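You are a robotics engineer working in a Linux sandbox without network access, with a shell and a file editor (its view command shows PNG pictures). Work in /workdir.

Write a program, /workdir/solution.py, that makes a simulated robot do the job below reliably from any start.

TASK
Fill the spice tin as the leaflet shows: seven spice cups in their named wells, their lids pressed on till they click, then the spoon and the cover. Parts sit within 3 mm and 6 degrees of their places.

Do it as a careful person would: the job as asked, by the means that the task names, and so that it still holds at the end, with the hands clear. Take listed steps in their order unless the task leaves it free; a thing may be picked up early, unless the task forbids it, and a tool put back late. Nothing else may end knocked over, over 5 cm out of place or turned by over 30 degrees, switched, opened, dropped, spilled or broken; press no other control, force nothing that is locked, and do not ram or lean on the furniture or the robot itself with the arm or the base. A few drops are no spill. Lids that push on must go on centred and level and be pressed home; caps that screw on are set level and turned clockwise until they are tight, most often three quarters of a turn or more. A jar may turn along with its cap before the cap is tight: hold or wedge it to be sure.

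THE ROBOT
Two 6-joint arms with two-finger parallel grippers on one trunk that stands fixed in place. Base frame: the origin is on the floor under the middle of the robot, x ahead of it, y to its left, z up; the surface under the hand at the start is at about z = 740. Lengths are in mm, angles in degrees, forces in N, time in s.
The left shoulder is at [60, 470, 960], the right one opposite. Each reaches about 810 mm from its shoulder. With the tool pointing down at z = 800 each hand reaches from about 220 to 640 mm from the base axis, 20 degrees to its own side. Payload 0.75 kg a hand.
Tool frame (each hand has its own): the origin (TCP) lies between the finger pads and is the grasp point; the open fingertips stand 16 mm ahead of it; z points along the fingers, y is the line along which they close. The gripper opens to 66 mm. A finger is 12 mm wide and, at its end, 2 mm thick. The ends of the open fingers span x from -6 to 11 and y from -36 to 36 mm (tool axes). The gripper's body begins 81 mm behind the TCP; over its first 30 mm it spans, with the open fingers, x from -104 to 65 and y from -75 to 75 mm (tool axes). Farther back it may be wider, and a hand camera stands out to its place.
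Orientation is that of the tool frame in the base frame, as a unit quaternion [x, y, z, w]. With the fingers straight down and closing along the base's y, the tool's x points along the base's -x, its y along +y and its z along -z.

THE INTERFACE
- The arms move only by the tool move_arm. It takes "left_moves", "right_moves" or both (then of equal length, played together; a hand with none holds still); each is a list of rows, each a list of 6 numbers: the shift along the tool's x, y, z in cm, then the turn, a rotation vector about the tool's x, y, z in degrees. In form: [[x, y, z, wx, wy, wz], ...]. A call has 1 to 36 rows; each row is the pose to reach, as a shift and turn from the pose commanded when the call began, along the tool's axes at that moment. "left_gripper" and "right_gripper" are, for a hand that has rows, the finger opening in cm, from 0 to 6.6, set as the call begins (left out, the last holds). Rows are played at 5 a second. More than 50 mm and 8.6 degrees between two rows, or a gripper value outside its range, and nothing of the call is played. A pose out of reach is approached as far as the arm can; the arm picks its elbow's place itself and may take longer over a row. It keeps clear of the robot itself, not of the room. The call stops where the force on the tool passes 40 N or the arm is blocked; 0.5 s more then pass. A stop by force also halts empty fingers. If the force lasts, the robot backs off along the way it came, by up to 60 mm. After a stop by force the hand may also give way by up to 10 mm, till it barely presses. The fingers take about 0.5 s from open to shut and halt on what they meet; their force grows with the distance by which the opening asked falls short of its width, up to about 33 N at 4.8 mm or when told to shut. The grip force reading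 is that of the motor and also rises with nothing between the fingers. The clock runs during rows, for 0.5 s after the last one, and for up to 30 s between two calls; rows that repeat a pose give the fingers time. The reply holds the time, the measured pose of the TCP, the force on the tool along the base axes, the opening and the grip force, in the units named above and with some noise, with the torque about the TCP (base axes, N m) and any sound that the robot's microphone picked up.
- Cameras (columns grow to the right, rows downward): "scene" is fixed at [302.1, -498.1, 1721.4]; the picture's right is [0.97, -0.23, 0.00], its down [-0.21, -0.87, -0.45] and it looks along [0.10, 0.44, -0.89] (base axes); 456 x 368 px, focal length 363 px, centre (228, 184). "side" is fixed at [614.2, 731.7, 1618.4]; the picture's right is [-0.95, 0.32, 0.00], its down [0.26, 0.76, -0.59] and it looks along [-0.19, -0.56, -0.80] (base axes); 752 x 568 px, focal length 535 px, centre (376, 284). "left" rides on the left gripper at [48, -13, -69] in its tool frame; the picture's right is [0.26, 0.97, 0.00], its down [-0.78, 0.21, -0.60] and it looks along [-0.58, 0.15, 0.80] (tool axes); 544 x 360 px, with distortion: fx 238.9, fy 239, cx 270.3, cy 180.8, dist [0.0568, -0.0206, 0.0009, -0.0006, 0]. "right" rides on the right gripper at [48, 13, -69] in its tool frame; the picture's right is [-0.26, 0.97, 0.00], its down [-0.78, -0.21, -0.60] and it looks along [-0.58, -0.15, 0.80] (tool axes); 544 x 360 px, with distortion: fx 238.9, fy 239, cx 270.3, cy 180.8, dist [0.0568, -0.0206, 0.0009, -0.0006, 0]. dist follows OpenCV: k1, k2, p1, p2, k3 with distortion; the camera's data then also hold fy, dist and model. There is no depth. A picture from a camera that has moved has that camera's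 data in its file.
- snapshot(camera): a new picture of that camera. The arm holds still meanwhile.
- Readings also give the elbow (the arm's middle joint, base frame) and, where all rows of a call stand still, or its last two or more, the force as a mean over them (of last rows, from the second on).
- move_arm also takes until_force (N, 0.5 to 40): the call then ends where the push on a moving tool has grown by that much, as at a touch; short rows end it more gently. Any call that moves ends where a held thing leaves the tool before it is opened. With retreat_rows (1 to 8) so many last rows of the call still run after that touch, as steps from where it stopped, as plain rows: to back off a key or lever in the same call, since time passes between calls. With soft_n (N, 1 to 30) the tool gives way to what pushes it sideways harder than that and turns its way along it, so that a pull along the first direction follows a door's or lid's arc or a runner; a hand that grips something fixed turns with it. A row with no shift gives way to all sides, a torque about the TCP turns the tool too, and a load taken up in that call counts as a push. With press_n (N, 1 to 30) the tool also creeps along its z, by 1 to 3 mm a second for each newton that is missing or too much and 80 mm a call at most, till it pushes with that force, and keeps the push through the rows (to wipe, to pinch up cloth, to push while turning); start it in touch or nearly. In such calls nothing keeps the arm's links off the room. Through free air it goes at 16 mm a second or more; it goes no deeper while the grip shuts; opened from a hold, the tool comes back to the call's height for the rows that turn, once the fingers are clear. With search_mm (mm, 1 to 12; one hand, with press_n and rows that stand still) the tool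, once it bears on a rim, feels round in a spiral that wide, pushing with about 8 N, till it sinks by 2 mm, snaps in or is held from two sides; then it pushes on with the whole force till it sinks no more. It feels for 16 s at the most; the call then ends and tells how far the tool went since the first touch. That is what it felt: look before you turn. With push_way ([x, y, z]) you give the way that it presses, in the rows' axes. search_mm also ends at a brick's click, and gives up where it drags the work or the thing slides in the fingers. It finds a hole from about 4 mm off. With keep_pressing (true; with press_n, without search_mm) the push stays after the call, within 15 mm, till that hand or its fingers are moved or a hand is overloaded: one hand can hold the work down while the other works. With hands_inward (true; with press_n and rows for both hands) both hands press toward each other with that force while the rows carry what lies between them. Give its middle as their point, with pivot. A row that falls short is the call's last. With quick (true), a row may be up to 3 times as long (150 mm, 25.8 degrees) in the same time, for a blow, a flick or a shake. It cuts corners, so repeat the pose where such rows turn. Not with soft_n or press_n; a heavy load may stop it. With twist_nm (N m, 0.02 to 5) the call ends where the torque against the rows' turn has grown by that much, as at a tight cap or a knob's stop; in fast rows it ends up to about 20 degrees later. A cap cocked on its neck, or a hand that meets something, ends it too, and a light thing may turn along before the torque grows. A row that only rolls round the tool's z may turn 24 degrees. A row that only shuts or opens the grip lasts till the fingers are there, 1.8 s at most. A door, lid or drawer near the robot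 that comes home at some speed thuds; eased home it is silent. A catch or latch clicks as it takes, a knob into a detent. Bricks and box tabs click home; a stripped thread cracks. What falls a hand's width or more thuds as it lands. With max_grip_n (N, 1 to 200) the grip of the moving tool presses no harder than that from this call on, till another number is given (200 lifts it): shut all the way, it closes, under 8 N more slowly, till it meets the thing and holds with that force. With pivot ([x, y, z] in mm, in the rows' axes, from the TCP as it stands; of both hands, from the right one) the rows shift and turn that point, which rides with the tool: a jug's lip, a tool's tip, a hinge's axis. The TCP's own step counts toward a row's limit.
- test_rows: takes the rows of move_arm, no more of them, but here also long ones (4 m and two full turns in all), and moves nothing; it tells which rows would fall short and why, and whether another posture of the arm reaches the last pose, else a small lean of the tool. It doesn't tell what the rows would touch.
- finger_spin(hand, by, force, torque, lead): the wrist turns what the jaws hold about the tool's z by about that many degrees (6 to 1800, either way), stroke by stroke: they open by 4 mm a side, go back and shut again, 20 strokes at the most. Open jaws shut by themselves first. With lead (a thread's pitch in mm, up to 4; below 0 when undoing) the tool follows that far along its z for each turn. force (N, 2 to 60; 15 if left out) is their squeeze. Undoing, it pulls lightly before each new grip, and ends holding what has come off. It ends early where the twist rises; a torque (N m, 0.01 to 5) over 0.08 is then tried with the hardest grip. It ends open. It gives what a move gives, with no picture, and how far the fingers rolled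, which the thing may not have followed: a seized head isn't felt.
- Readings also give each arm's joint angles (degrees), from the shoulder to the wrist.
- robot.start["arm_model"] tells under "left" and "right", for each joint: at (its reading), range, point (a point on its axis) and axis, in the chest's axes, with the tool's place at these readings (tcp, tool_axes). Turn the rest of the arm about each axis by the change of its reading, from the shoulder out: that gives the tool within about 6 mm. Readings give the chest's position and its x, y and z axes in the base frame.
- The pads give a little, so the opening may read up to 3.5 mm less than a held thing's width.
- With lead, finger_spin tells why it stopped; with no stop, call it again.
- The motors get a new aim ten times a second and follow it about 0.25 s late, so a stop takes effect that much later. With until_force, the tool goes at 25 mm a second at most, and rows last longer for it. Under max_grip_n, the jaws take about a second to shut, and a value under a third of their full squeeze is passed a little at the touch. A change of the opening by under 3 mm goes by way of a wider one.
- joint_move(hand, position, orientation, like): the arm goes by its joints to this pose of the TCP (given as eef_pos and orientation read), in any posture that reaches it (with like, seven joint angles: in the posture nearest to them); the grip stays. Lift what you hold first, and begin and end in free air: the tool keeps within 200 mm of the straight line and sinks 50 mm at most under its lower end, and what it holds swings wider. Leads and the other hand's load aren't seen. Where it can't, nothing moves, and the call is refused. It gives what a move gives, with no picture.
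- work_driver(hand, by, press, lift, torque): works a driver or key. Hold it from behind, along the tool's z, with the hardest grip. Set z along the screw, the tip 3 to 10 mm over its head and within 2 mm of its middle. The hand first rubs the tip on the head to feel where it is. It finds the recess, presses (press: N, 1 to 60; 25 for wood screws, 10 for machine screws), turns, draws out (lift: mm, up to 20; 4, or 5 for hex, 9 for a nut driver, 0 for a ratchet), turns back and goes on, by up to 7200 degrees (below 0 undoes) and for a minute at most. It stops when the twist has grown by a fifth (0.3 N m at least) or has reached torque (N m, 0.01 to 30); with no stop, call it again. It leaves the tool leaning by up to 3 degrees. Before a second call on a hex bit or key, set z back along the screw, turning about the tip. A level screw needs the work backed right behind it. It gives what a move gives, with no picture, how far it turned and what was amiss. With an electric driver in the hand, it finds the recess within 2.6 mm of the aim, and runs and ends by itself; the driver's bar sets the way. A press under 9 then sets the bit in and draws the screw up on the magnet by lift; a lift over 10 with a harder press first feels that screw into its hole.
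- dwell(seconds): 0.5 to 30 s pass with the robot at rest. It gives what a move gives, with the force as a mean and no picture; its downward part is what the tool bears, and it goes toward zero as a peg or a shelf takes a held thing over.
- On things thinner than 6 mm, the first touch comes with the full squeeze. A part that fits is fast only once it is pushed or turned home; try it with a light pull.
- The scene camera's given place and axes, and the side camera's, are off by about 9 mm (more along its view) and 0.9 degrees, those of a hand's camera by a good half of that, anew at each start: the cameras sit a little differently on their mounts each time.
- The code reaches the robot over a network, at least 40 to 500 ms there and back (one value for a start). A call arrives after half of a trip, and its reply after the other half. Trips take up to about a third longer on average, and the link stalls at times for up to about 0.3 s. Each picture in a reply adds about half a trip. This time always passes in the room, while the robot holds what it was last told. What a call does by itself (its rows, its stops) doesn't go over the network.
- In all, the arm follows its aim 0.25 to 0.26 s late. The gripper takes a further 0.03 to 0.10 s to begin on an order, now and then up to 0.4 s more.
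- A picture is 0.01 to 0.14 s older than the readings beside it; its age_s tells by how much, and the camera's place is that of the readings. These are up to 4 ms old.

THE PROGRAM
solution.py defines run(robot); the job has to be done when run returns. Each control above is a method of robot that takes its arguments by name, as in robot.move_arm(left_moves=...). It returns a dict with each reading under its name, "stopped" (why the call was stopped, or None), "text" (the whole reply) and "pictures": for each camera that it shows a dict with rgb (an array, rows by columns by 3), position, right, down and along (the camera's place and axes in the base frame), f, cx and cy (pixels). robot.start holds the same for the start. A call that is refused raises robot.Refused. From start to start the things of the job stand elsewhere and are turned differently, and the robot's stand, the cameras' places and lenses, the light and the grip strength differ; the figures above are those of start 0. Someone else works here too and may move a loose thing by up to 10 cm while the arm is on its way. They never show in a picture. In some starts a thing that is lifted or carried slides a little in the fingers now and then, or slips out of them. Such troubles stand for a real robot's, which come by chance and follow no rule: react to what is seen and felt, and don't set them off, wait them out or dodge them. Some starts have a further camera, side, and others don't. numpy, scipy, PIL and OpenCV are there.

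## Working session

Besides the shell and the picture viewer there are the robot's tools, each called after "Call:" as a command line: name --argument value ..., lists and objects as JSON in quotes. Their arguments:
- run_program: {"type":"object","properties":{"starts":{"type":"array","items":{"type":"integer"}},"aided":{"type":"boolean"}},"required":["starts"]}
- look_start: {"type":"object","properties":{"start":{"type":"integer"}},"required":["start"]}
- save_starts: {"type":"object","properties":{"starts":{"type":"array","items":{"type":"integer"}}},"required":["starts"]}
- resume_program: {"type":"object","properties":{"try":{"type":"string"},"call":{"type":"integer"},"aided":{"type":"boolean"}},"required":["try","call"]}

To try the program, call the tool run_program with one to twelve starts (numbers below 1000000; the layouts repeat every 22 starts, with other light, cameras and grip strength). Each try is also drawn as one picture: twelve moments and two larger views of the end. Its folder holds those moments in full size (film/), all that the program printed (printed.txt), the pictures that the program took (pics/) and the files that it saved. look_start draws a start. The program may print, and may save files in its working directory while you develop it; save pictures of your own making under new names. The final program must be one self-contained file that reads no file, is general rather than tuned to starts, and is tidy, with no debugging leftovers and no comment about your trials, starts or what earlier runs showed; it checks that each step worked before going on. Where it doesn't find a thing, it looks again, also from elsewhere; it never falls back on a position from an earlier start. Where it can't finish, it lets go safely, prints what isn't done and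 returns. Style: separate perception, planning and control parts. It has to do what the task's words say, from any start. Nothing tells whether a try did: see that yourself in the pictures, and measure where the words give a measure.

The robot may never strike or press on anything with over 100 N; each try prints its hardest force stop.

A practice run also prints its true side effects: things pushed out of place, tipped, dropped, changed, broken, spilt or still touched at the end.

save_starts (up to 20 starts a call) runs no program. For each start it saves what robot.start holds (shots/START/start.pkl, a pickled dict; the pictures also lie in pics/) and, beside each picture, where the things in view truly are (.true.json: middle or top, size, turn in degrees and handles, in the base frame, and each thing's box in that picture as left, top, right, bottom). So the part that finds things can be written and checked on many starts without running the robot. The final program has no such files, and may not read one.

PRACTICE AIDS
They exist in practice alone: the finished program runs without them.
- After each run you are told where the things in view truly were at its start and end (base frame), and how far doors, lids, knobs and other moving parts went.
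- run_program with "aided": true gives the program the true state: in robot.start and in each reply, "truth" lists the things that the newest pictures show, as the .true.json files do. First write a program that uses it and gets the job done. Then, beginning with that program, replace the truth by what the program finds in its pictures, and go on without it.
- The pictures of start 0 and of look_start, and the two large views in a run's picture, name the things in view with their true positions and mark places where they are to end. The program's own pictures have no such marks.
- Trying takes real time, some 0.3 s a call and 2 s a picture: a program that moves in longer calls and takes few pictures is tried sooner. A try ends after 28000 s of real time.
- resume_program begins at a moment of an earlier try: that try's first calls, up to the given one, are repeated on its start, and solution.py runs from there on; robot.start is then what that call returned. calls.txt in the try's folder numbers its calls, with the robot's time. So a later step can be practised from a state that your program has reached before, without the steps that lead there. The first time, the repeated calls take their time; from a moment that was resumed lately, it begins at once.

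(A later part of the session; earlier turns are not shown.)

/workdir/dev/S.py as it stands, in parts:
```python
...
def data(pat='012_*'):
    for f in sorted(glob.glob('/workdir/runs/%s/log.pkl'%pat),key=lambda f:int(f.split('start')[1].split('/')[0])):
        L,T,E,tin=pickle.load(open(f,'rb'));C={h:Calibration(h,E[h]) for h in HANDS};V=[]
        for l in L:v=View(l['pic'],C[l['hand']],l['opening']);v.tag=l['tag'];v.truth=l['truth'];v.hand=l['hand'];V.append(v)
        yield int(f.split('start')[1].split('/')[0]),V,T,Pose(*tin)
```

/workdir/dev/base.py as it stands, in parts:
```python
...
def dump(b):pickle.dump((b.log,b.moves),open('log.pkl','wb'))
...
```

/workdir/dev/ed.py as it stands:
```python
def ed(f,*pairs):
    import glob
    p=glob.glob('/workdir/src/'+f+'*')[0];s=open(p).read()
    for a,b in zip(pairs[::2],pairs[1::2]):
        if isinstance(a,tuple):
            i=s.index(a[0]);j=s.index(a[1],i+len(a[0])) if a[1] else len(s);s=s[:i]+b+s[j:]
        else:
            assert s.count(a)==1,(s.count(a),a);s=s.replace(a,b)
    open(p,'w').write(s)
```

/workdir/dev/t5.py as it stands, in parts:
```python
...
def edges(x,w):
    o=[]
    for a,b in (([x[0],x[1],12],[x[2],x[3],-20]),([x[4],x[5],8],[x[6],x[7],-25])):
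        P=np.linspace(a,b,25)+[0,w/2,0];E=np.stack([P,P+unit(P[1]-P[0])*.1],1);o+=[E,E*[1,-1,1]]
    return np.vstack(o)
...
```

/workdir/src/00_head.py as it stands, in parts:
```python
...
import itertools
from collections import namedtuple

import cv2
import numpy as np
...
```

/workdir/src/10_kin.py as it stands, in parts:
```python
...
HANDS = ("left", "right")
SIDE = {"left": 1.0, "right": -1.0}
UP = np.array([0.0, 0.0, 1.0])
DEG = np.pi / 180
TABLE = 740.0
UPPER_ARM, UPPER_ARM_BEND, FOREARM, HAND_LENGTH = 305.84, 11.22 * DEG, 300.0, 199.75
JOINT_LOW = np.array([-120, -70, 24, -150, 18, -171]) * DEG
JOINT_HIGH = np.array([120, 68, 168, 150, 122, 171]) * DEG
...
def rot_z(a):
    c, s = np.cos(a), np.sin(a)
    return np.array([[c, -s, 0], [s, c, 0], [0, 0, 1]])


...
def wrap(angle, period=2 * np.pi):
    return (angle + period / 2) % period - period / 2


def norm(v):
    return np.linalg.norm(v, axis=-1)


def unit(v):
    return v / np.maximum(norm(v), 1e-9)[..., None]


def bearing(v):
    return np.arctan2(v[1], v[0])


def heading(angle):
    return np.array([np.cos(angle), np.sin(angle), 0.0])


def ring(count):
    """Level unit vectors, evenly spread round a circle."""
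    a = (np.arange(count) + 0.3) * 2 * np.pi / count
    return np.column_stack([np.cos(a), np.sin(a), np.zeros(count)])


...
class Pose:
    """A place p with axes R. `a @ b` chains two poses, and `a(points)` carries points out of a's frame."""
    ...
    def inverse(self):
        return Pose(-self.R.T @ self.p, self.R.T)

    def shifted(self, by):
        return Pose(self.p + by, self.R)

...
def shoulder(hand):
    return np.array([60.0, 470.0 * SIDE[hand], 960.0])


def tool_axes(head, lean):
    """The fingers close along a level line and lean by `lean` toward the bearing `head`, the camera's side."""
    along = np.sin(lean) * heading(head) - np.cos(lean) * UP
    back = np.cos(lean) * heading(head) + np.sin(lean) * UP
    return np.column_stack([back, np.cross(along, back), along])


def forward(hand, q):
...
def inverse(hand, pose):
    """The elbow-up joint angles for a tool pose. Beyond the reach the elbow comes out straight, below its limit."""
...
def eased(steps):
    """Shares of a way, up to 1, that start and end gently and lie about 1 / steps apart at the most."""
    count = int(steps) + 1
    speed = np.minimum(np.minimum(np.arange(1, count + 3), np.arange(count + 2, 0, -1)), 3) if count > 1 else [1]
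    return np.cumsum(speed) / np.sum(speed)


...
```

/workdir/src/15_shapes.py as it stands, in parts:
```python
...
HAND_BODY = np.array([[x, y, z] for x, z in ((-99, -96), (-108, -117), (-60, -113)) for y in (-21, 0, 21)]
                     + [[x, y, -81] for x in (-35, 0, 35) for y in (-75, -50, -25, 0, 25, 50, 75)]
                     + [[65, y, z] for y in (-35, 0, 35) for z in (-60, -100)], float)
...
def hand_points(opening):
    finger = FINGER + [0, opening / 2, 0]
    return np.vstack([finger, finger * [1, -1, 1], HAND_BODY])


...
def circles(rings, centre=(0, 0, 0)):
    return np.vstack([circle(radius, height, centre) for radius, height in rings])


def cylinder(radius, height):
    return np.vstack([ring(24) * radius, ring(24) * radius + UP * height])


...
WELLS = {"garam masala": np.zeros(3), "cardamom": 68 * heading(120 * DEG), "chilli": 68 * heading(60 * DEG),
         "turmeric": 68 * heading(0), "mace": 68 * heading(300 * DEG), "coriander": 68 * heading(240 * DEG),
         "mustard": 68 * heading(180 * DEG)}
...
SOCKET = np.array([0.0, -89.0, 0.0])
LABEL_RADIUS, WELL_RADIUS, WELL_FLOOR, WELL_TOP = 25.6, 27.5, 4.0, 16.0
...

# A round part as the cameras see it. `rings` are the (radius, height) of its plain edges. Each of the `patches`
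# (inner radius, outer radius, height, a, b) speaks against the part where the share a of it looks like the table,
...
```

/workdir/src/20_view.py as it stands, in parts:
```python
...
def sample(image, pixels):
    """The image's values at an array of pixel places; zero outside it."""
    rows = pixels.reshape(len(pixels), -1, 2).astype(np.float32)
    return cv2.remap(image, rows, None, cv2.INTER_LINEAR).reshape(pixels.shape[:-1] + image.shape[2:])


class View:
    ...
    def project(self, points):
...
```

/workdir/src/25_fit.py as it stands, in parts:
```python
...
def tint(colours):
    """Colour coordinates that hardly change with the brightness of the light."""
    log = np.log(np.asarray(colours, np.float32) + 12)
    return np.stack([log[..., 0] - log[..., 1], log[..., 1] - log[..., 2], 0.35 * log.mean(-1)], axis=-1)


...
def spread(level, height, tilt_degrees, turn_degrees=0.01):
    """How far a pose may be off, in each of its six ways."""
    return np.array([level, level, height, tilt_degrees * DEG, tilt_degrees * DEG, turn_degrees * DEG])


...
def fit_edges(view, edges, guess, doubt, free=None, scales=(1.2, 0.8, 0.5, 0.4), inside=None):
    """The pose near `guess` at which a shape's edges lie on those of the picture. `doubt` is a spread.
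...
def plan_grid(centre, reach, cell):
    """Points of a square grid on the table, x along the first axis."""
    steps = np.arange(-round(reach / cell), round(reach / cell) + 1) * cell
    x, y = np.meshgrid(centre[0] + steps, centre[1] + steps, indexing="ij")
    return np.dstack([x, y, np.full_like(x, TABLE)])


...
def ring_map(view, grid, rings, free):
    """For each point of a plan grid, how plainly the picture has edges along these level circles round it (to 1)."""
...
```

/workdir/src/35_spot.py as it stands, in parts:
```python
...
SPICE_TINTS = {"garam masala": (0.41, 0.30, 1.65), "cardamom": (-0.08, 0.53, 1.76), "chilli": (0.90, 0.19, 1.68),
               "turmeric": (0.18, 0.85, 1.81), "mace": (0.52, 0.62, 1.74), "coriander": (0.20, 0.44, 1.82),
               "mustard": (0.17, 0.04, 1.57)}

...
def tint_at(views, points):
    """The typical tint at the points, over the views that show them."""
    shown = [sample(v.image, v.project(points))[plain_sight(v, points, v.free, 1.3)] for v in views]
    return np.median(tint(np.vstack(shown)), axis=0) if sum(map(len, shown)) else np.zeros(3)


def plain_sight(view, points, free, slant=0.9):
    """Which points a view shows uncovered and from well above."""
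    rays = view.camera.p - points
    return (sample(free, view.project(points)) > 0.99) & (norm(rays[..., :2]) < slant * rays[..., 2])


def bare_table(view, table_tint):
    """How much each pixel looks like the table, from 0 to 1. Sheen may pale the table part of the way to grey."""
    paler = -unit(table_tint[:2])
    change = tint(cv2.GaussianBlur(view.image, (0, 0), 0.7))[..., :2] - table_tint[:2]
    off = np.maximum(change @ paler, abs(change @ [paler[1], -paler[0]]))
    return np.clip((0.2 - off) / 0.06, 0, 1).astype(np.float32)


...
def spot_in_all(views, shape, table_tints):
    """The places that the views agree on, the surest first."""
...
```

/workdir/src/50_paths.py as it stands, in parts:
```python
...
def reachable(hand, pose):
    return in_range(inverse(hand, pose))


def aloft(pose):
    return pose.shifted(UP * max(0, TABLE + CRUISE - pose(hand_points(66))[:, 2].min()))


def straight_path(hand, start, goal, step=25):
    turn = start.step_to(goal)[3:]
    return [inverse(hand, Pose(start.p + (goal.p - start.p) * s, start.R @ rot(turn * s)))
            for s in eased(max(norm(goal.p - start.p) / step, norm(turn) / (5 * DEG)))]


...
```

View /workdir/tmp/a.png

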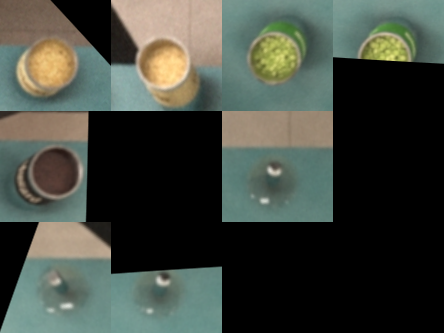

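```bash
cd /workdir/dev && python - <<'E'
from ed import ed
ed('15',('# A round part as the cameras',None),'''TIN_RADIUS = 116.0

# How a part is held: the fingertips' height over its foot, how far behind the tips its middle lies, the openings to
# reach round it and to let it go, the squeeze (N), the openings that mean it is held, and its weight (N).
Grip = namedtuple("Grip", "tip depth wide loose squeeze held weight")

# A round part. `solids` are the (radius, height) of cylinders that enclose it, `rings` those of its plain edges.
# Each of the `patches` (inner radius, outer radius, height, a, b) speaks against the part where the share a of it
# looks like the table, and for it at the share b. The spoon is found by its stand, and measured from the stand's foot.
Shape = namedtuple("Shape", "radius height solids rings patches grip")
CUP = Shape(26.5, 42, solids=((26.5, 42),), rings=((24, 42), (26.5, 42)),
            patches=((-1, 17, 38, 0.5, 0.1), (40, 50, 20, 0.1, 0.35)),
            grip=Grip(tip=26, depth=7, wide=66, loose=59, squeeze=24, held=(47, 55), weight=0.5))
LID = Shape(27, 23, solids=((27, 8), (7.5, 23)), rings=((5.4, 22.7),),
            patches=((-1, 4, 23, 0.6, 0.15), (10, 22, 15, 0.2, 0.65), (30, 38, 0, 0.3, 0.7)),
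            grip=Grip(tip=8, depth=4.5, wide=34, loose=26, squeeze=26, held=(10.5, 15.5), weight=0.1))
SPOON = Shape(22, 62, solids=((11, 62),), rings=((22, 6),),
              patches=((13, 20, 6, 0.6, 0.2), (26, 32, 3, 0.3, 0.7)),
              grip=Grip(tip=40, depth=7, wide=38, loose=30, squeeze=20, held=(4, 23), weight=0.1))
STAND = SPOON._replace(height=25, solids=((22, 6), (11, 25)))
COVER = Shape(116, 94, solids=((116, 70), (13, 94)), rings=((95, 70), (115.8, 69.5), (10, 94)),
              patches=((99, 112, 70, 0.7, 0.3),),
              grip=Grip(tip=74, depth=8, wide=50, loose=42, squeeze=200, held=(21, 29), weight=3.0))
''')
ed('35','''"mustard": (0.17, 0.04, 1.57)}''','''"mustard": (0.17, 0.04, 1.57), "black salt": (0.14, -0.01, 1.9), "poppy seed": (0.01, 0.07, 1.93)}''')
ed('00','from collections import namedtuple\n','from collections import namedtuple\nfrom dataclasses import dataclass\n')
open('../src/35_spot.py','a').write('''

def spice_tint(views, foot):
    return tint_at(views, foot + np.vstack([ring(20) * r for r in (5, 10, 14)]) + UP * 38)


def fit_part(view, shape, foot, reach, rises=(0,), doubt=spread(2, 2, 0.01), free=None):
    """Fits an upright part whose foot is within `reach` of a point, and higher by about one of the `rises`."""
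    free = view.free if free is None else free
    size = max(radius for radius, _ in shape.rings)
    grid = plan_grid(foot, reach + size + 4, 0.5 + size / 200) + UP * (foot[2] - TABLE)
    scores = np.array([ring_map(view, grid + UP * rise, shape.rings, free) for rise in rises])
    k, i, j = np.unravel_index(np.argmax(np.where(norm(grid - foot) <= reach, scores, -9)), scores.shape)
    return fit_edges(view, circles(shape.rings), Pose(grid[i, j] + UP * rises[k]), doubt, free, (1.5, 1, 0.6, 0.4))


def bowl_bearing(view, foot):
    """The way that the spoon's bowl is widest, from a view straight down on it and its wooden stand."""
    grid = plan_grid(foot, 14, 0.4) + UP * 49
    wood = tint_at([view], foot + ring(40) * 19.5 + UP * 6)
    steel = norm((tint(sample(view.image, view.project(grid))) - wood)[..., :2]) > 0.25
    points = grid[steel & (norm((grid - foot)[..., :2]) < 13)][:, :2]
    return bearing(np.linalg.eigh(np.cov(points.T))[1][:, 1]) if len(points) > 200 else None
''')
E
cat > ../src/40_world.py <<'E'


# ======================================================================================================================
# Perception: what stands where
# ======================================================================================================================

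@dataclass(eq=False)
class Thing:
    name: str
    shape: Shape
    foot: np.ndarray
    tint: np.ndarray = None       # of a cup's spice
    bowl: float = None            # the bearing of the spoon's width

    def __str__(self):
        return self.name + " cup" if self.shape is CUP else self.name


class World:
    """The table as last seen, and how far the tin is filled."""

    def __init__(self):
        self.tin = None
        self.tin_seen_by = None       # the hand that has measured the tin's pose
        self.things = []              # those that stand on the table
        self.filled, self.lidded = [], []
        self.has_spoon = self.has_cover = False
        self.table_tints = {}
        self.table = None             # its outline
        self.leaflet = None           # the x of its lower edge and the y of its ends

    def all_of(self, shape):
        return [thing for thing in self.things if thing.shape is shape]

    def named(self, name):
        return next((thing for thing in self.things if thing.name == name), None)

    def missing(self):
        names = [name for name in [*WELLS, "spoon", "cover"] if not self.named(name)]
        return names + ["lid"] * (len(WELLS) - len(self.all_of(LID)))

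    def undone(self):
        return (["the %s cup is not in its well" % name for name in WELLS if name not in self.filled]
                + ["the %s cup has no lid on" % name for name in WELLS if name not in self.lidded]
                + ["the spoon is not in its socket"] * (not self.has_spoon)
                + ["the cover is not on"] * (not self.has_cover))

    def from_edge(self, point):
        return cv2.pointPolygonTest(self.table, (float(point[0]), float(point[1])), True)

    def room_at(self, point, but=None):
        """The distance from a point to the nearest thing on the table."""
        return min([norm((point - self.tin.p)[:2]) - TIN_RADIUS]
                   + [norm((point - t.foot)[:2]) - t.shape.radius for t in self.things if t is not but])

    def solids(self):
        """Upright cylinders (x, y, radius, top) that enclose all that is on the table."""
        stacks = [(thing.foot, thing.shape.solids) for thing in self.things]
        stacks += [(self.tin.p, ((TIN_RADIUS, 21),)), (self.tin(SOCKET), ((11, 74) if self.has_spoon else (9, 40),))]
        stacks += [(self.tin(WELLS[name] + UP * WELL_FLOOR), CUP.solids) for name in self.filled]
        stacks += [(self.tin(WELLS[name] + UP * LID_SEAT), LID.solids) for name in self.lidded]
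        return np.array([[*foot[:2], radius, foot[2] + height] for foot, solids in stacks for radius, height in solids])

    def take_stock(self, views):
        """Finds the table, the parts and the leaflet in a set of views."""
        grid = plan_grid(self.tin.p, 800, 8.0)
        seen = np.array([plain_sight(v, grid, v.free, 1.3) for v in views])
        bare = np.array([sample(bare_table(v, self.table_tints[v.calibration.hand]), v.project(grid)) for v in views])
        share = np.sum(bare * seen, 0) / np.maximum(seen.sum(0), 1)
        self.table = cv2.convexHull(grid[largest_patch(share > 0.5)][:, :2].astype(np.float32))

        self.things = []
        for name, shape, count in (("cover", COVER, 1), ("other", CUP, 12), ("spoon", SPOON, 1), ("lid", LID, 7)):
            for score, foot in spot_in_all(views, shape, self.table_tints):
                if (score > 0.5 and len(self.all_of(shape)) < count and self.from_edge(foot) > 0
                        and self.room_at(foot) > shape.radius - 12):
                    self.things.append(Thing(name, shape, foot, spice_tint(views, foot)))
        cups, names = self.all_of(CUP), list(SPICE_TINTS)
        unlike = np.reshape([[norm(cup.tint - SPICE_TINTS[name]) for name in names] for cup in cups], (-1, len(names)))
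        for i, j in zip(*linear_sum_assignment(np.minimum(unlike, 0.4) ** 2)):
            if unlike[i, j] < min(0.4, unlike[i].min() + 0.1):
                cups[i].name = names[j]

        offset = grid - self.tin.p
        paper = grid[largest_patch(seen.any(0) & (share < 0.2) & (offset[..., 0] > TIN_RADIUS)
                                   & (offset[..., 0] < 300) & (abs(offset[..., 1]) < 400))]
        if len(paper) < 60:
            paper = self.tin.p + np.array([[150, -250, 0], [150, 250, 0]])
        front = paper[paper[:, 0] < paper[:, 0].min() + 70]
        self.leaflet = front[:, 0].min() - 4, front[:, 1].min() - 4, front[:, 1].max() + 4

    def could_be(self, thing, foot, views):
        """Whether a part of the thing's shape, seen at this place, is that very thing."""
        if thing.shape is CUP:
            seen = spice_tint(views, foot)
            return (norm((foot - self.tin.p)[:2]) > TIN_RADIUS
                    and min(self.all_of(CUP), key=lambda cup: norm(cup.tint - seen)) is thing)
        return self.from_edge(foot) > -10 and self.room_at(foot, but=thing) > thing.shape.radius - 20


def largest_patch(mask):
    _, labels = cv2.connectedComponents(cv2.morphologyEx(mask.astype(np.uint8), cv2.MORPH_OPEN, np.ones((3, 3))))
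    return labels == 1 + np.argmax(np.bincount(labels.ravel(), minlength=2)[1:])
E
cat > ../src/55_plan.py <<'E'


# ======================================================================================================================
# Planning: which hand takes a part, how it holds it, and the way it carries it
# ======================================================================================================================

PLATFORM_FRONT, PLATFORM_TOP = 180.0, 838.0       # the robot's own base plate
LEANS = np.array([6, 14, 22, 28, 33, 38, 43, 50, 57]) * DEG
SWINGS = np.r_[12:90:6, 90:181:15, -12:-90:-6, -90:-170:-15] * DEG
HOVER = 85.0                                      # how far over a grip the hand looks and arrives

# Where a part is to go: its foot there (in the tin's frame, if `in_tin`), and how deep it sinks in on the way.
Place = namedtuple("Place", "foot entry in_tin")

# One hand's carrying of a part: the lean of the fingers, and the bearing of that lean at either end.
Leg = namedtuple("Leg", "cost hand lean pick_head put_head place")
NO_LEG = Leg(np.inf, *[None] * 5)


def grip_pose(shape, foot, head, lean):
    axes = tool_axes(head, lean)
    middle = foot + UP * (shape.grip.tip + shape.grip.depth * np.cos(lean) + 6 * np.sin(lean))
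    return Pose(middle - axes @ [3, 0, 16 - shape.grip.depth], axes)


def swing_of(hand, point, head):
    return wrap(SIDE[hand] * (bearing(point - shoulder(hand)) - head))


def cheapest(legs):
    return min(legs, key=lambda leg: leg.cost, default=NO_LEG)


class Planner:
    """Plans for the world as it stands at one moment."""

    def __init__(self, world):
        self.world, self.solids, self.known = world, world.solids(), {}

    def foot_of(self, place):
        return self.world.tin(place.foot) if place.in_tin else place.foot

    def clearance(self, points, but=None):
        """Each point's distance from the surroundings, leaving out what stands right at `but`."""
        solids = self.solids if but is None else self.solids[norm(self.solids[:, :2] - but[:2]) > 5]
        x, y, z = points.T
        beside = norm(points[:, None, :2] - solids[:, :2]) - solids[:, 2]
        front, low, high = self.world.leaflet
        return np.min([np.maximum(beside, z[:, None] - solids[:, 3]).min(1), z - TABLE,
                       np.maximum(x - PLATFORM_FRONT, z - PLATFORM_TOP) - 5,
                       np.max([front + 0.45 * (z - TABLE) - x, low - y, y - high], axis=0)], axis=0)

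    def stance_cost(self, hand, shape, foot, head, lean, opening):
        """How awkward a grip is: the nearer to joint limits and to other things, the more. Infinite if it can't be."""
        key = hand, shape.grip, tuple(foot), head, lean, opening
        if key not in self.known:
            self.known[key] = np.inf
            pose = grip_pose(shape, foot, head, lean)
            if reachable(hand, pose):
                q = np.array([inverse(hand, pose), inverse(hand, aloft(pose.shifted(UP * HOVER)))])
                slack = np.minimum(q - JOINT_LOW, JOINT_HIGH - q).min(0)
                gaps = self.clearance(pose(hand_points(opening)), but=foot)
                gap = min(gaps.min(), gaps[-len(HAND_BODY):].min() - 6)
                if slack.min() > 0 and gap > 1:
                    self.known[key] = 20 / (gap + 1) + 3 * np.sum(np.exp(-slack / (8 * DEG)))
        return self.known[key]

    def head_choices(self, hand, thing, start, end):
        """The heads to pick and to put with, and an extra cost for each pair of them."""
        if thing.bowl is None:
            picks, puts = (bearing(foot - shoulder(hand)) - SIDE[hand] * SWINGS for foot in (start, end))
            return picks, puts, 0
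        # Shut on its flat sides the spoon turns to suit the fingers; its edges have to be met squarely.
        quarters, slants = np.array([(k, s) for k in range(4) for s in (range(-30, 31, 10) if k % 2 == 0 else [0])]).T
        extra = np.where((quarters[:, None] - np.arange(4)) % 2, np.inf, (4 * (quarters % 2) + abs(slants) / 15)[:, None])
        return (thing.bowl + (90 * quarters + slants) * DEG, bearing(self.world.tin.R[:, 0]) + np.arange(4) * 90 * DEG,
                extra)

    def direct(self, thing, place, start=None, hands=HANDS):
        """The best single leg for a thing."""
        start, end, grip, legs = thing.foot if start is None else start, self.foot_of(place), thing.shape.grip, []
        for hand in hands:
            if norm((np.array([start, end]) - shoulder(hand))[:, :2]).max() > 780:
                continue
            picks, puts, extra = self.head_choices(hand, thing, start, end)
            a, b = swing_of(hand, start, picks)[:, None], swing_of(hand, end, puts)
            extra = extra + np.where(a * b > 0, 0.4 * (abs(a) + abs(b)) + 3 * (a < 0), np.inf)
            for lean in LEANS:
                cost = extra + ((lean - 24 * DEG) / (14 * DEG)) ** 2 + np.add.outer(
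                    [self.stance_cost(hand, thing.shape, start, head, lean, grip.wide) for head in picks],
                    [self.stance_cost(hand, thing.shape, end, head, lean, grip.loose) for head in puts])
                i, j = np.unravel_index(cost.argmin(), cost.shape)
                legs.append(Leg(cost[i, j], hand, lean, picks[i], puts[j], place))
        return cheapest(legs)

    def free_spots(self, thing):
        """Places on the table with room for a thing."""
        world, radius = self.world, thing.shape.radius
        return [foot for foot in plan_grid(world.tin.p, 560, 20.0).reshape(-1, 3)
                if foot[0] < world.leaflet[0] - radius - 30 and world.from_edge(foot) > radius + 18
                and world.room_at(foot, but=thing) > radius + 22]

    def relay(self, thing, place):
        """The first of two legs: to a spot on the table from which the thing can be taken on."""
        spots, legs = self.free_spots(thing), []
        first = min(HANDS, key=lambda hand: norm(thing.foot - shoulder(hand)))
        for second in HANDS:
            def awkwardness(foot):
                stretch = sum((norm((foot - shoulder(hand))[:2]) - 480) ** 2 for hand in (first, second))
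                return stretch / 200 + 0.2 * norm(foot - thing.foot) - min(self.world.room_at(foot, thing), 80)

            for foot in sorted(spots, key=awkwardness)[:12:3]:
                onward = self.direct(thing, place, foot, [second])
                if onward.cost < np.inf:
                    leg = self.direct(thing, Place(foot, 0, False), hands=[first])
                    legs.append(leg._replace(cost=leg.cost + onward.cost))
        return cheapest(legs)

    def route(self, thing, place):
        """The leg to do next for a thing: straight to its place, or else to a spot on the way."""
        leg = self.direct(thing, place)
        return leg if leg.cost < 25 or thing.shape in (SPOON, COVER) else cheapest([leg, self.relay(thing, place)])

    def towing(self, thing, place):
        """A leg that slides the tin by one of its cups, just far enough for the thing to be put in, and that cup."""
        world = self.world
        for length in range(20, 130, 15):
            options = []
            for shift in ring(18) * length:
                moved = copy.copy(world)
                moved.tin = world.tin.shifted(shift - 8 * unit(shift))
                ways = world.tin.p + np.outer([0.5, 1], shift)
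                if (all(norm((ways - t.foot)[:, :2]).min() > TIN_RADIUS + t.shape.radius + 8 for t in world.things)
                        and world.from_edge(ways[1]) > TIN_RADIUS and ways[1, 0] < world.leaflet[0] - TIN_RADIUS - 20):
                    options.append((Planner(moved).route(thing, place).cost, shift))
            for cost, shift in sorted(options, key=lambda option: option[0]):
                cups = [Thing(name, CUP, world.tin(WELLS[name] + UP * WELL_FLOOR)) for name in world.filled]
                for cup in cups if cost < np.inf else []:
                    leg = self.sliding(cup, shift)
                    if leg.cost < np.inf:
                        return leg, cup
        return NO_LEG, None

    def sliding(self, cup, shift):
        """The best leg that shifts a cup without turning it."""
        legs = []
        for hand, swing, lean in itertools.product(HANDS, SWINGS[SWINGS > 0], LEANS):
            head = bearing(cup.foot - shoulder(hand)) - SIDE[hand] * swing
            cost = lean + sum(self.stance_cost(hand, CUP, cup.foot, head, lean, CUP.grip.loose) if k == 0 else
                              0 if reachable(hand, grip_pose(CUP, cup.foot + shift, head, lean)) else np.inf for k in (0, 1))
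            legs.append(Leg(cost, hand, lean, head, head, Place(cup.foot + shift, 0, False)))
        return cheapest(legs)

    def onward(self, leg, thing, place):
        """The leg under way, led to a place anew with the grip that it has."""
        end = self.foot_of(place)
        side = swing_of(leg.hand, thing.foot, leg.pick_head)
        heads = self.head_choices(leg.hand, thing, end, end)[1]
        heads = heads[(swing_of(leg.hand, end, heads) * side > 0)
                      & ((thing.bowl is None) | (abs(wrap(heads - leg.put_head, np.pi)) < 45 * DEG))]
        return cheapest(leg._replace(place=place, put_head=head, cost=0.4 * abs(swing_of(leg.hand, end, head))
                                     + self.stance_cost(leg.hand, thing.shape, end, head, leg.lean, thing.shape.grip.loose))
                        for head in heads)

    def next_lid(self, hand):
        """The lid to fetch next and its well, so that few lids have to change hands, and `hand` goes on if it can."""
        lids, names = self.world.all_of(LID), [name for name in self.world.filled if name not in self.world.lidded]
        legs = [[self.direct(lid, lid_place(name)) for name in names] for lid in lids]
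        costs = np.minimum([[leg.cost for leg in row] for row in legs], 30)
        i, j = min(zip(*linear_sum_assignment(costs)),
                   key=lambda pair: costs[pair] + 10 * (legs[pair[0]][pair[1]].hand != hand))
        return lids[i], names[j]

    def carry_path(self, hand, start, goal, opening, load):
        """Carries a load (its corners in the tool frame) upright, and no higher than need be, to over a pose."""
        wrists = [pose([0, 0, -HAND_LENGTH]) - shoulder(hand) for pose in (start, goal)]
        a, b = (np.array([bearing(w), norm(w[:2]), wrap(bearing(pose.R[:, 0]) - bearing(w))])
                for w, pose in zip(wrists, (start, goal)))
        points = np.vstack([hand_points(opening)[::2], load])
        lowest, best = start(load)[:, 2].min() - TABLE, (-np.inf, None)
        for height, pull in sorted(itertools.product(range(58, 140, 10), (0, 50, 100, 160, -50)),
                                   key=lambda choice: choice[0] + 0.25 * abs(choice[1])):
            poses = []
            for s in eased(max((norm(goal.p - start.p) + 2 * abs(pull)) / 28, abs(b - a)[::2].sum() / (6 * DEG))):
                around, out, swing = a + (b - a) * s
                axes = rot_z(around + swing - a[0] - a[2]) @ start.R
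                wrist = heading(around) * (out - 4 * s * (1 - s) * pull) + UP * (wrists[0][2] + height - lowest)
                poses.append(Pose(shoulder(hand) + wrist + axes[:, 2] * HAND_LENGTH, axes))
            gap = min(self.clearance(pose(points)).min() - 20 * (not reachable(hand, pose)) for pose in poses)
            best = max(best, (gap, poses), key=lambda option: option[0])
            if gap > 10:
                break
        return straight_path(hand, start, Pose(np.r_[start.p[:2], best[1][0].p[2]], start.R), 15) + [
            inverse(hand, pose) for pose in best[1]]


def cup_place(name):
    return Place(WELLS[name] + UP * WELL_FLOOR, 14, True)


def lid_place(name):
    return Place(WELLS[name] + UP * LID_SEAT, 5, True)


SPOON_PLACE, COVER_PLACE = Place(SOCKET + UP * 12, 22, True), Place(UP * 14, 15, True)
E
python - <<'E'
from ed import ed
ed('15','TIN_RADIUS = 116.0','TIN_RADIUS, LID_SEAT = 116.0, 41.0')
E
cat > t11.py <<'E'
from S import *
W={}
for n,V,T,tin in data():
    w=World();w.tin=tin;w.table_tints={h:tint_at([v for v in V if v.hand==h and v.tag=='calib'],tin.p+ring(60)*145) for h in HANDS}
    t0=time.time();w.take_stock([v for v in V if v.tag in ('seek','survey','calib')])
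    bad=[t['name'] for t in T if t['name'].endswith('cup') and (not w.named(t['name'][:-4]) or norm((w.named(t['name'][:-4]).foot-t['centre'])[:2])>16)]
    print(n,len(w.things),w.missing(),bad,np.array(w.leaflet)-tin.p[[0,1,1]],w.table[:,0].min(0),w.table[:,0].max(0),round(time.time()-t0))
    W[n]=dict(tin=(tin.p,tin.R),table=w.table,leaflet=w.leaflet,things=[(t.name,t.foot) for t in w.things],bowl=[t['yaw'] for t in T if 'spoon' in t['name']][0]*DEG)
pickle.dump(W,open('../tmp/worlds.pkl','wb'))
E
cat > t12.py <<'E'
from S import *
W=pickle.load(open('../tmp/worlds.pkl','rb'))
for n,d in list(W.items())[int(sys.argv[1])::2]:
    w=World();w.tin=Pose(*d['tin']);w.table=d['table'];w.leaflet=d['leaflet'];w.things=[Thing(k,{'lid':LID,'cover':COVER,'spoon':SPOON}.get(k,CUP),f) for k,f in d['things']];w.named('spoon').bowl=d['bowl']
    o=[];t0=time.time();hand='left'
    def bring(t,pl):
        global hand
        for _ in range(4):
            P=Planner(w);l=P.route(t,pl)
            if l.cost==np.inf:
                l,c=P.towing(t,pl)
                if not c:o.append('FAIL');return
                w.tin=w.tin.shifted(l.place.foot-c.foot);o.append('TOW%s%s%s'%(l.hand[0],c.name[:3],(l.place.foot-c.foot)[:2].round()));continue
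            e=P.foot_of(l.place);w.things.remove(t);hand=l.hand;a=grip_pose(t.shape,t.foot,l.pick_head,l.lean);b=grip_pose(t.shape,e,l.put_head,l.lean);P=Planner(w);ld=a.inverse()(t.foot+cylinder(*t.shape.solids[0]));q=P.carry_path(hand,a,b,50,ld)
            o.append('%s%d(%d,%d,%d,h%d)%s%s'%(l.hand[0].upper(),l.cost,round(l.lean/DEG),swing_of(hand,t.foot,l.pick_head)/DEG,swing_of(hand,e,l.put_head)/DEG,forward(hand,q[-1])(ld)[:,2].min()-739.5,'' if l.place.in_tin else '>','' if all(map(in_range,q)) else '!!'))
            if l.place.in_tin:return
            t.foot=e;w.things.append(t)
    for k in WELLS:bring(w.named(k),cup_place(k));w.filled.append(k)
    o.append('|')
    while w.all_of(LID):t,k=Planner(w).next_lid(hand);bring(t,lid_place(k));w.lidded.append(k)
    o.append('|');s=w.named('spoon');bring(s,SPOON_PLACE);w.things.append(Thing('stand',STAND,s.foot));w.has_spoon=True;bring(w.named('cover'),COVER_PLACE);print(n,round(time.time()-t0),' '.join(o))
E
export OMP_NUM_THREADS=1 OPENBLAS_NUM_THREADS=1; python t11.py; python t12.py 0 > ../tmp/o0 2>&1 & python t12.py 1; wait; cat ../tmp/o0
```

```text
0 18 [] [] [ 156. -244.  180.] [ 289.98 -512.35] [921.98 679.65] 39
2 18 [] [] [ 156. -196.  236.] [ 246.   -567.56] [926.   632.44] 41
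5 18 [] [] [ 180. -260.  164.] [ 293.28 -605.35] [901.28 586.65] 41
8 18 [] [] [ 172. -100.  324.] [ 295.54 -517.51] [975.54 682.49] 41
10 17 ['lid'] [] [ 164. -196.  228.] [ 188.8  -606.49] [884.8  585.51] 47
11 18 ['turmeric'] ['turmeric cup'] [212. -52. 188.] [ 234.84 -457.6 ] [826.84 734.4 ] 41
15 18 [] [] [ 188. -180.  244.] [ 239.48 -606.  ] [887.48 586.  ] 40
31 18 [] [] [ 180. -308.  108.] [ 340.14 -462.62] [948.14 729.38] 41
2 17 L6(38,18,24,h58) L8(33,54,12,h58) L4(28,77,29,h58) L5(33,104,47,h58) L10(43,72,24,h58) L15(33,24,18,h58)> R10(43,41,23,h78) L9(28,77,23,h58)> R5(28,84,48,h58) | R4(22,54,24,h58) R4(28,84,29,h58) R6(33,77,18,h88) R7(38,59,18,h78) L4(22,59,23,h58) L4(28,66,29,h68) L7(38,66,18,h78) | TOWrgar[-33. -73.] R15(38,-36,-35,h78) R1(22,42,29,h88)
8 11 L4(28,24,24,h58) L8(33,48,36,h58) L9(38,42,18,h58) L7(33,60,18,h58) L6(28,66,18,h58) L4(22,90,42,h58) L4(28,84,60,h58) | L4(22,66,30,h58) L4(22,36,30,h58) L5(28,78,24,h78) R8(38,72,18,h58) R8(43,59,18,h58) R12(28,24,48,h58)> L5(33,54,24,h78) R14(22,104,42,h58)> L8(38,54,18,h78) | L5(33,18,52,h68) TOWlgar[-14. -14.] R11(57,42,18,h88)
0 9 L3(28,54,24,h58) L10(38,18,36,h58) L7(38,54,18,h58) L7(33,66,11,h58) L6(28,66,11,h58) L4(22,30,41,h58) L4(28,77,60,h58) | L4(22,48,36,h58) L5(28,30,30,h58) L5(33,72,24,h78) L7(38,77,18,h78) R6(33,90,18,h88) R7(33,72,18,h88) R11(43,54,11,h88) | L6(33,34,47,h68) R8(50,48,12,h88)
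5 44 L5(33,24,18,h58) L11(33,48,18,h58)> R7(38,54,18,h58) R5(33,18,24,h58) L5(28,77,18,h58) L5(28,66,54,h58) L8(28,78,12,h58) TOWrcar[-29.  20.] L12(38,-66,-11,h58) | L4(22,36,36,h58) L5(28,30,29,h68) L7(38,66,18,h78) R4(28,66,24,h88) R5(28,78,23,h68) R6(33,77,18,h68) R7(38,84,18,h88) | TOWlgar[-39. -87.] R14(38,-108,-46,h78) R1(22,36,30,h88)
10 12 L4(33,104,18,h58) L8(28,18,54,h58)> R4(22,36,29,h58) R7(33,18,36,h58) L5(28,72,12,h58) L4(28,83,54,h58) L9(28,78,12,h58) L12(28,119,59,h58)> R9(38,36,42,h58) | R4(22,77,36,h58) R4(22,90,36,h58) R4(28,72,36,h78) R4(28,104,48,h58) R5(33,119,24,h78) L4(22,66,29,h68) | R13(38,135,37,h78) R1(28,59,30,h88)
15 10 R3(28,42,24,h58) L7(38,66,30,h58) L11(43,48,12,h58) L9(38,66,11,h58) L7(28,84,12,h58) L4(22,29,36,h58) L4(28,119,54,h58) | L4(22,42,29,h58) L5(33,72,18,h78) R4(28,84,42,h78) R4(22,29,29,h78) R5(28,83,24,h78) R5(28,90,24,h88) R5(28,90,23,h68) | R4(22,42,32,h68) R2(28,48,24,h88)Traceback (most recent call last):
  File "/workdir/dev/t12.py", line 18, in <module>
    for k in WELLS:bring(w.named(k),cup_place(k));w.filled.append(k)
                   ~~~~~^^^^^^^^^^^^^^^^^^^^^^^^^
  File "/workdir/dev/t12.py", line 9, in bring
    P=Planner(w);l=P.route(t,pl)
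                   ~~~~~~~^^^^^^
  File "/workdir/src/55_plan.py", line 121, in route
    leg = self.direct(thing, place)
  File "/workdir/src/55_plan.py", line 81, in direct
    start, end, grip, legs = thing.foot if start is None else start, self.foot_of(place), thing.shape.grip, []
                             ^^^^^^^^^^
AttributeError: 'NoneType' object has no attribute 'foot'
```

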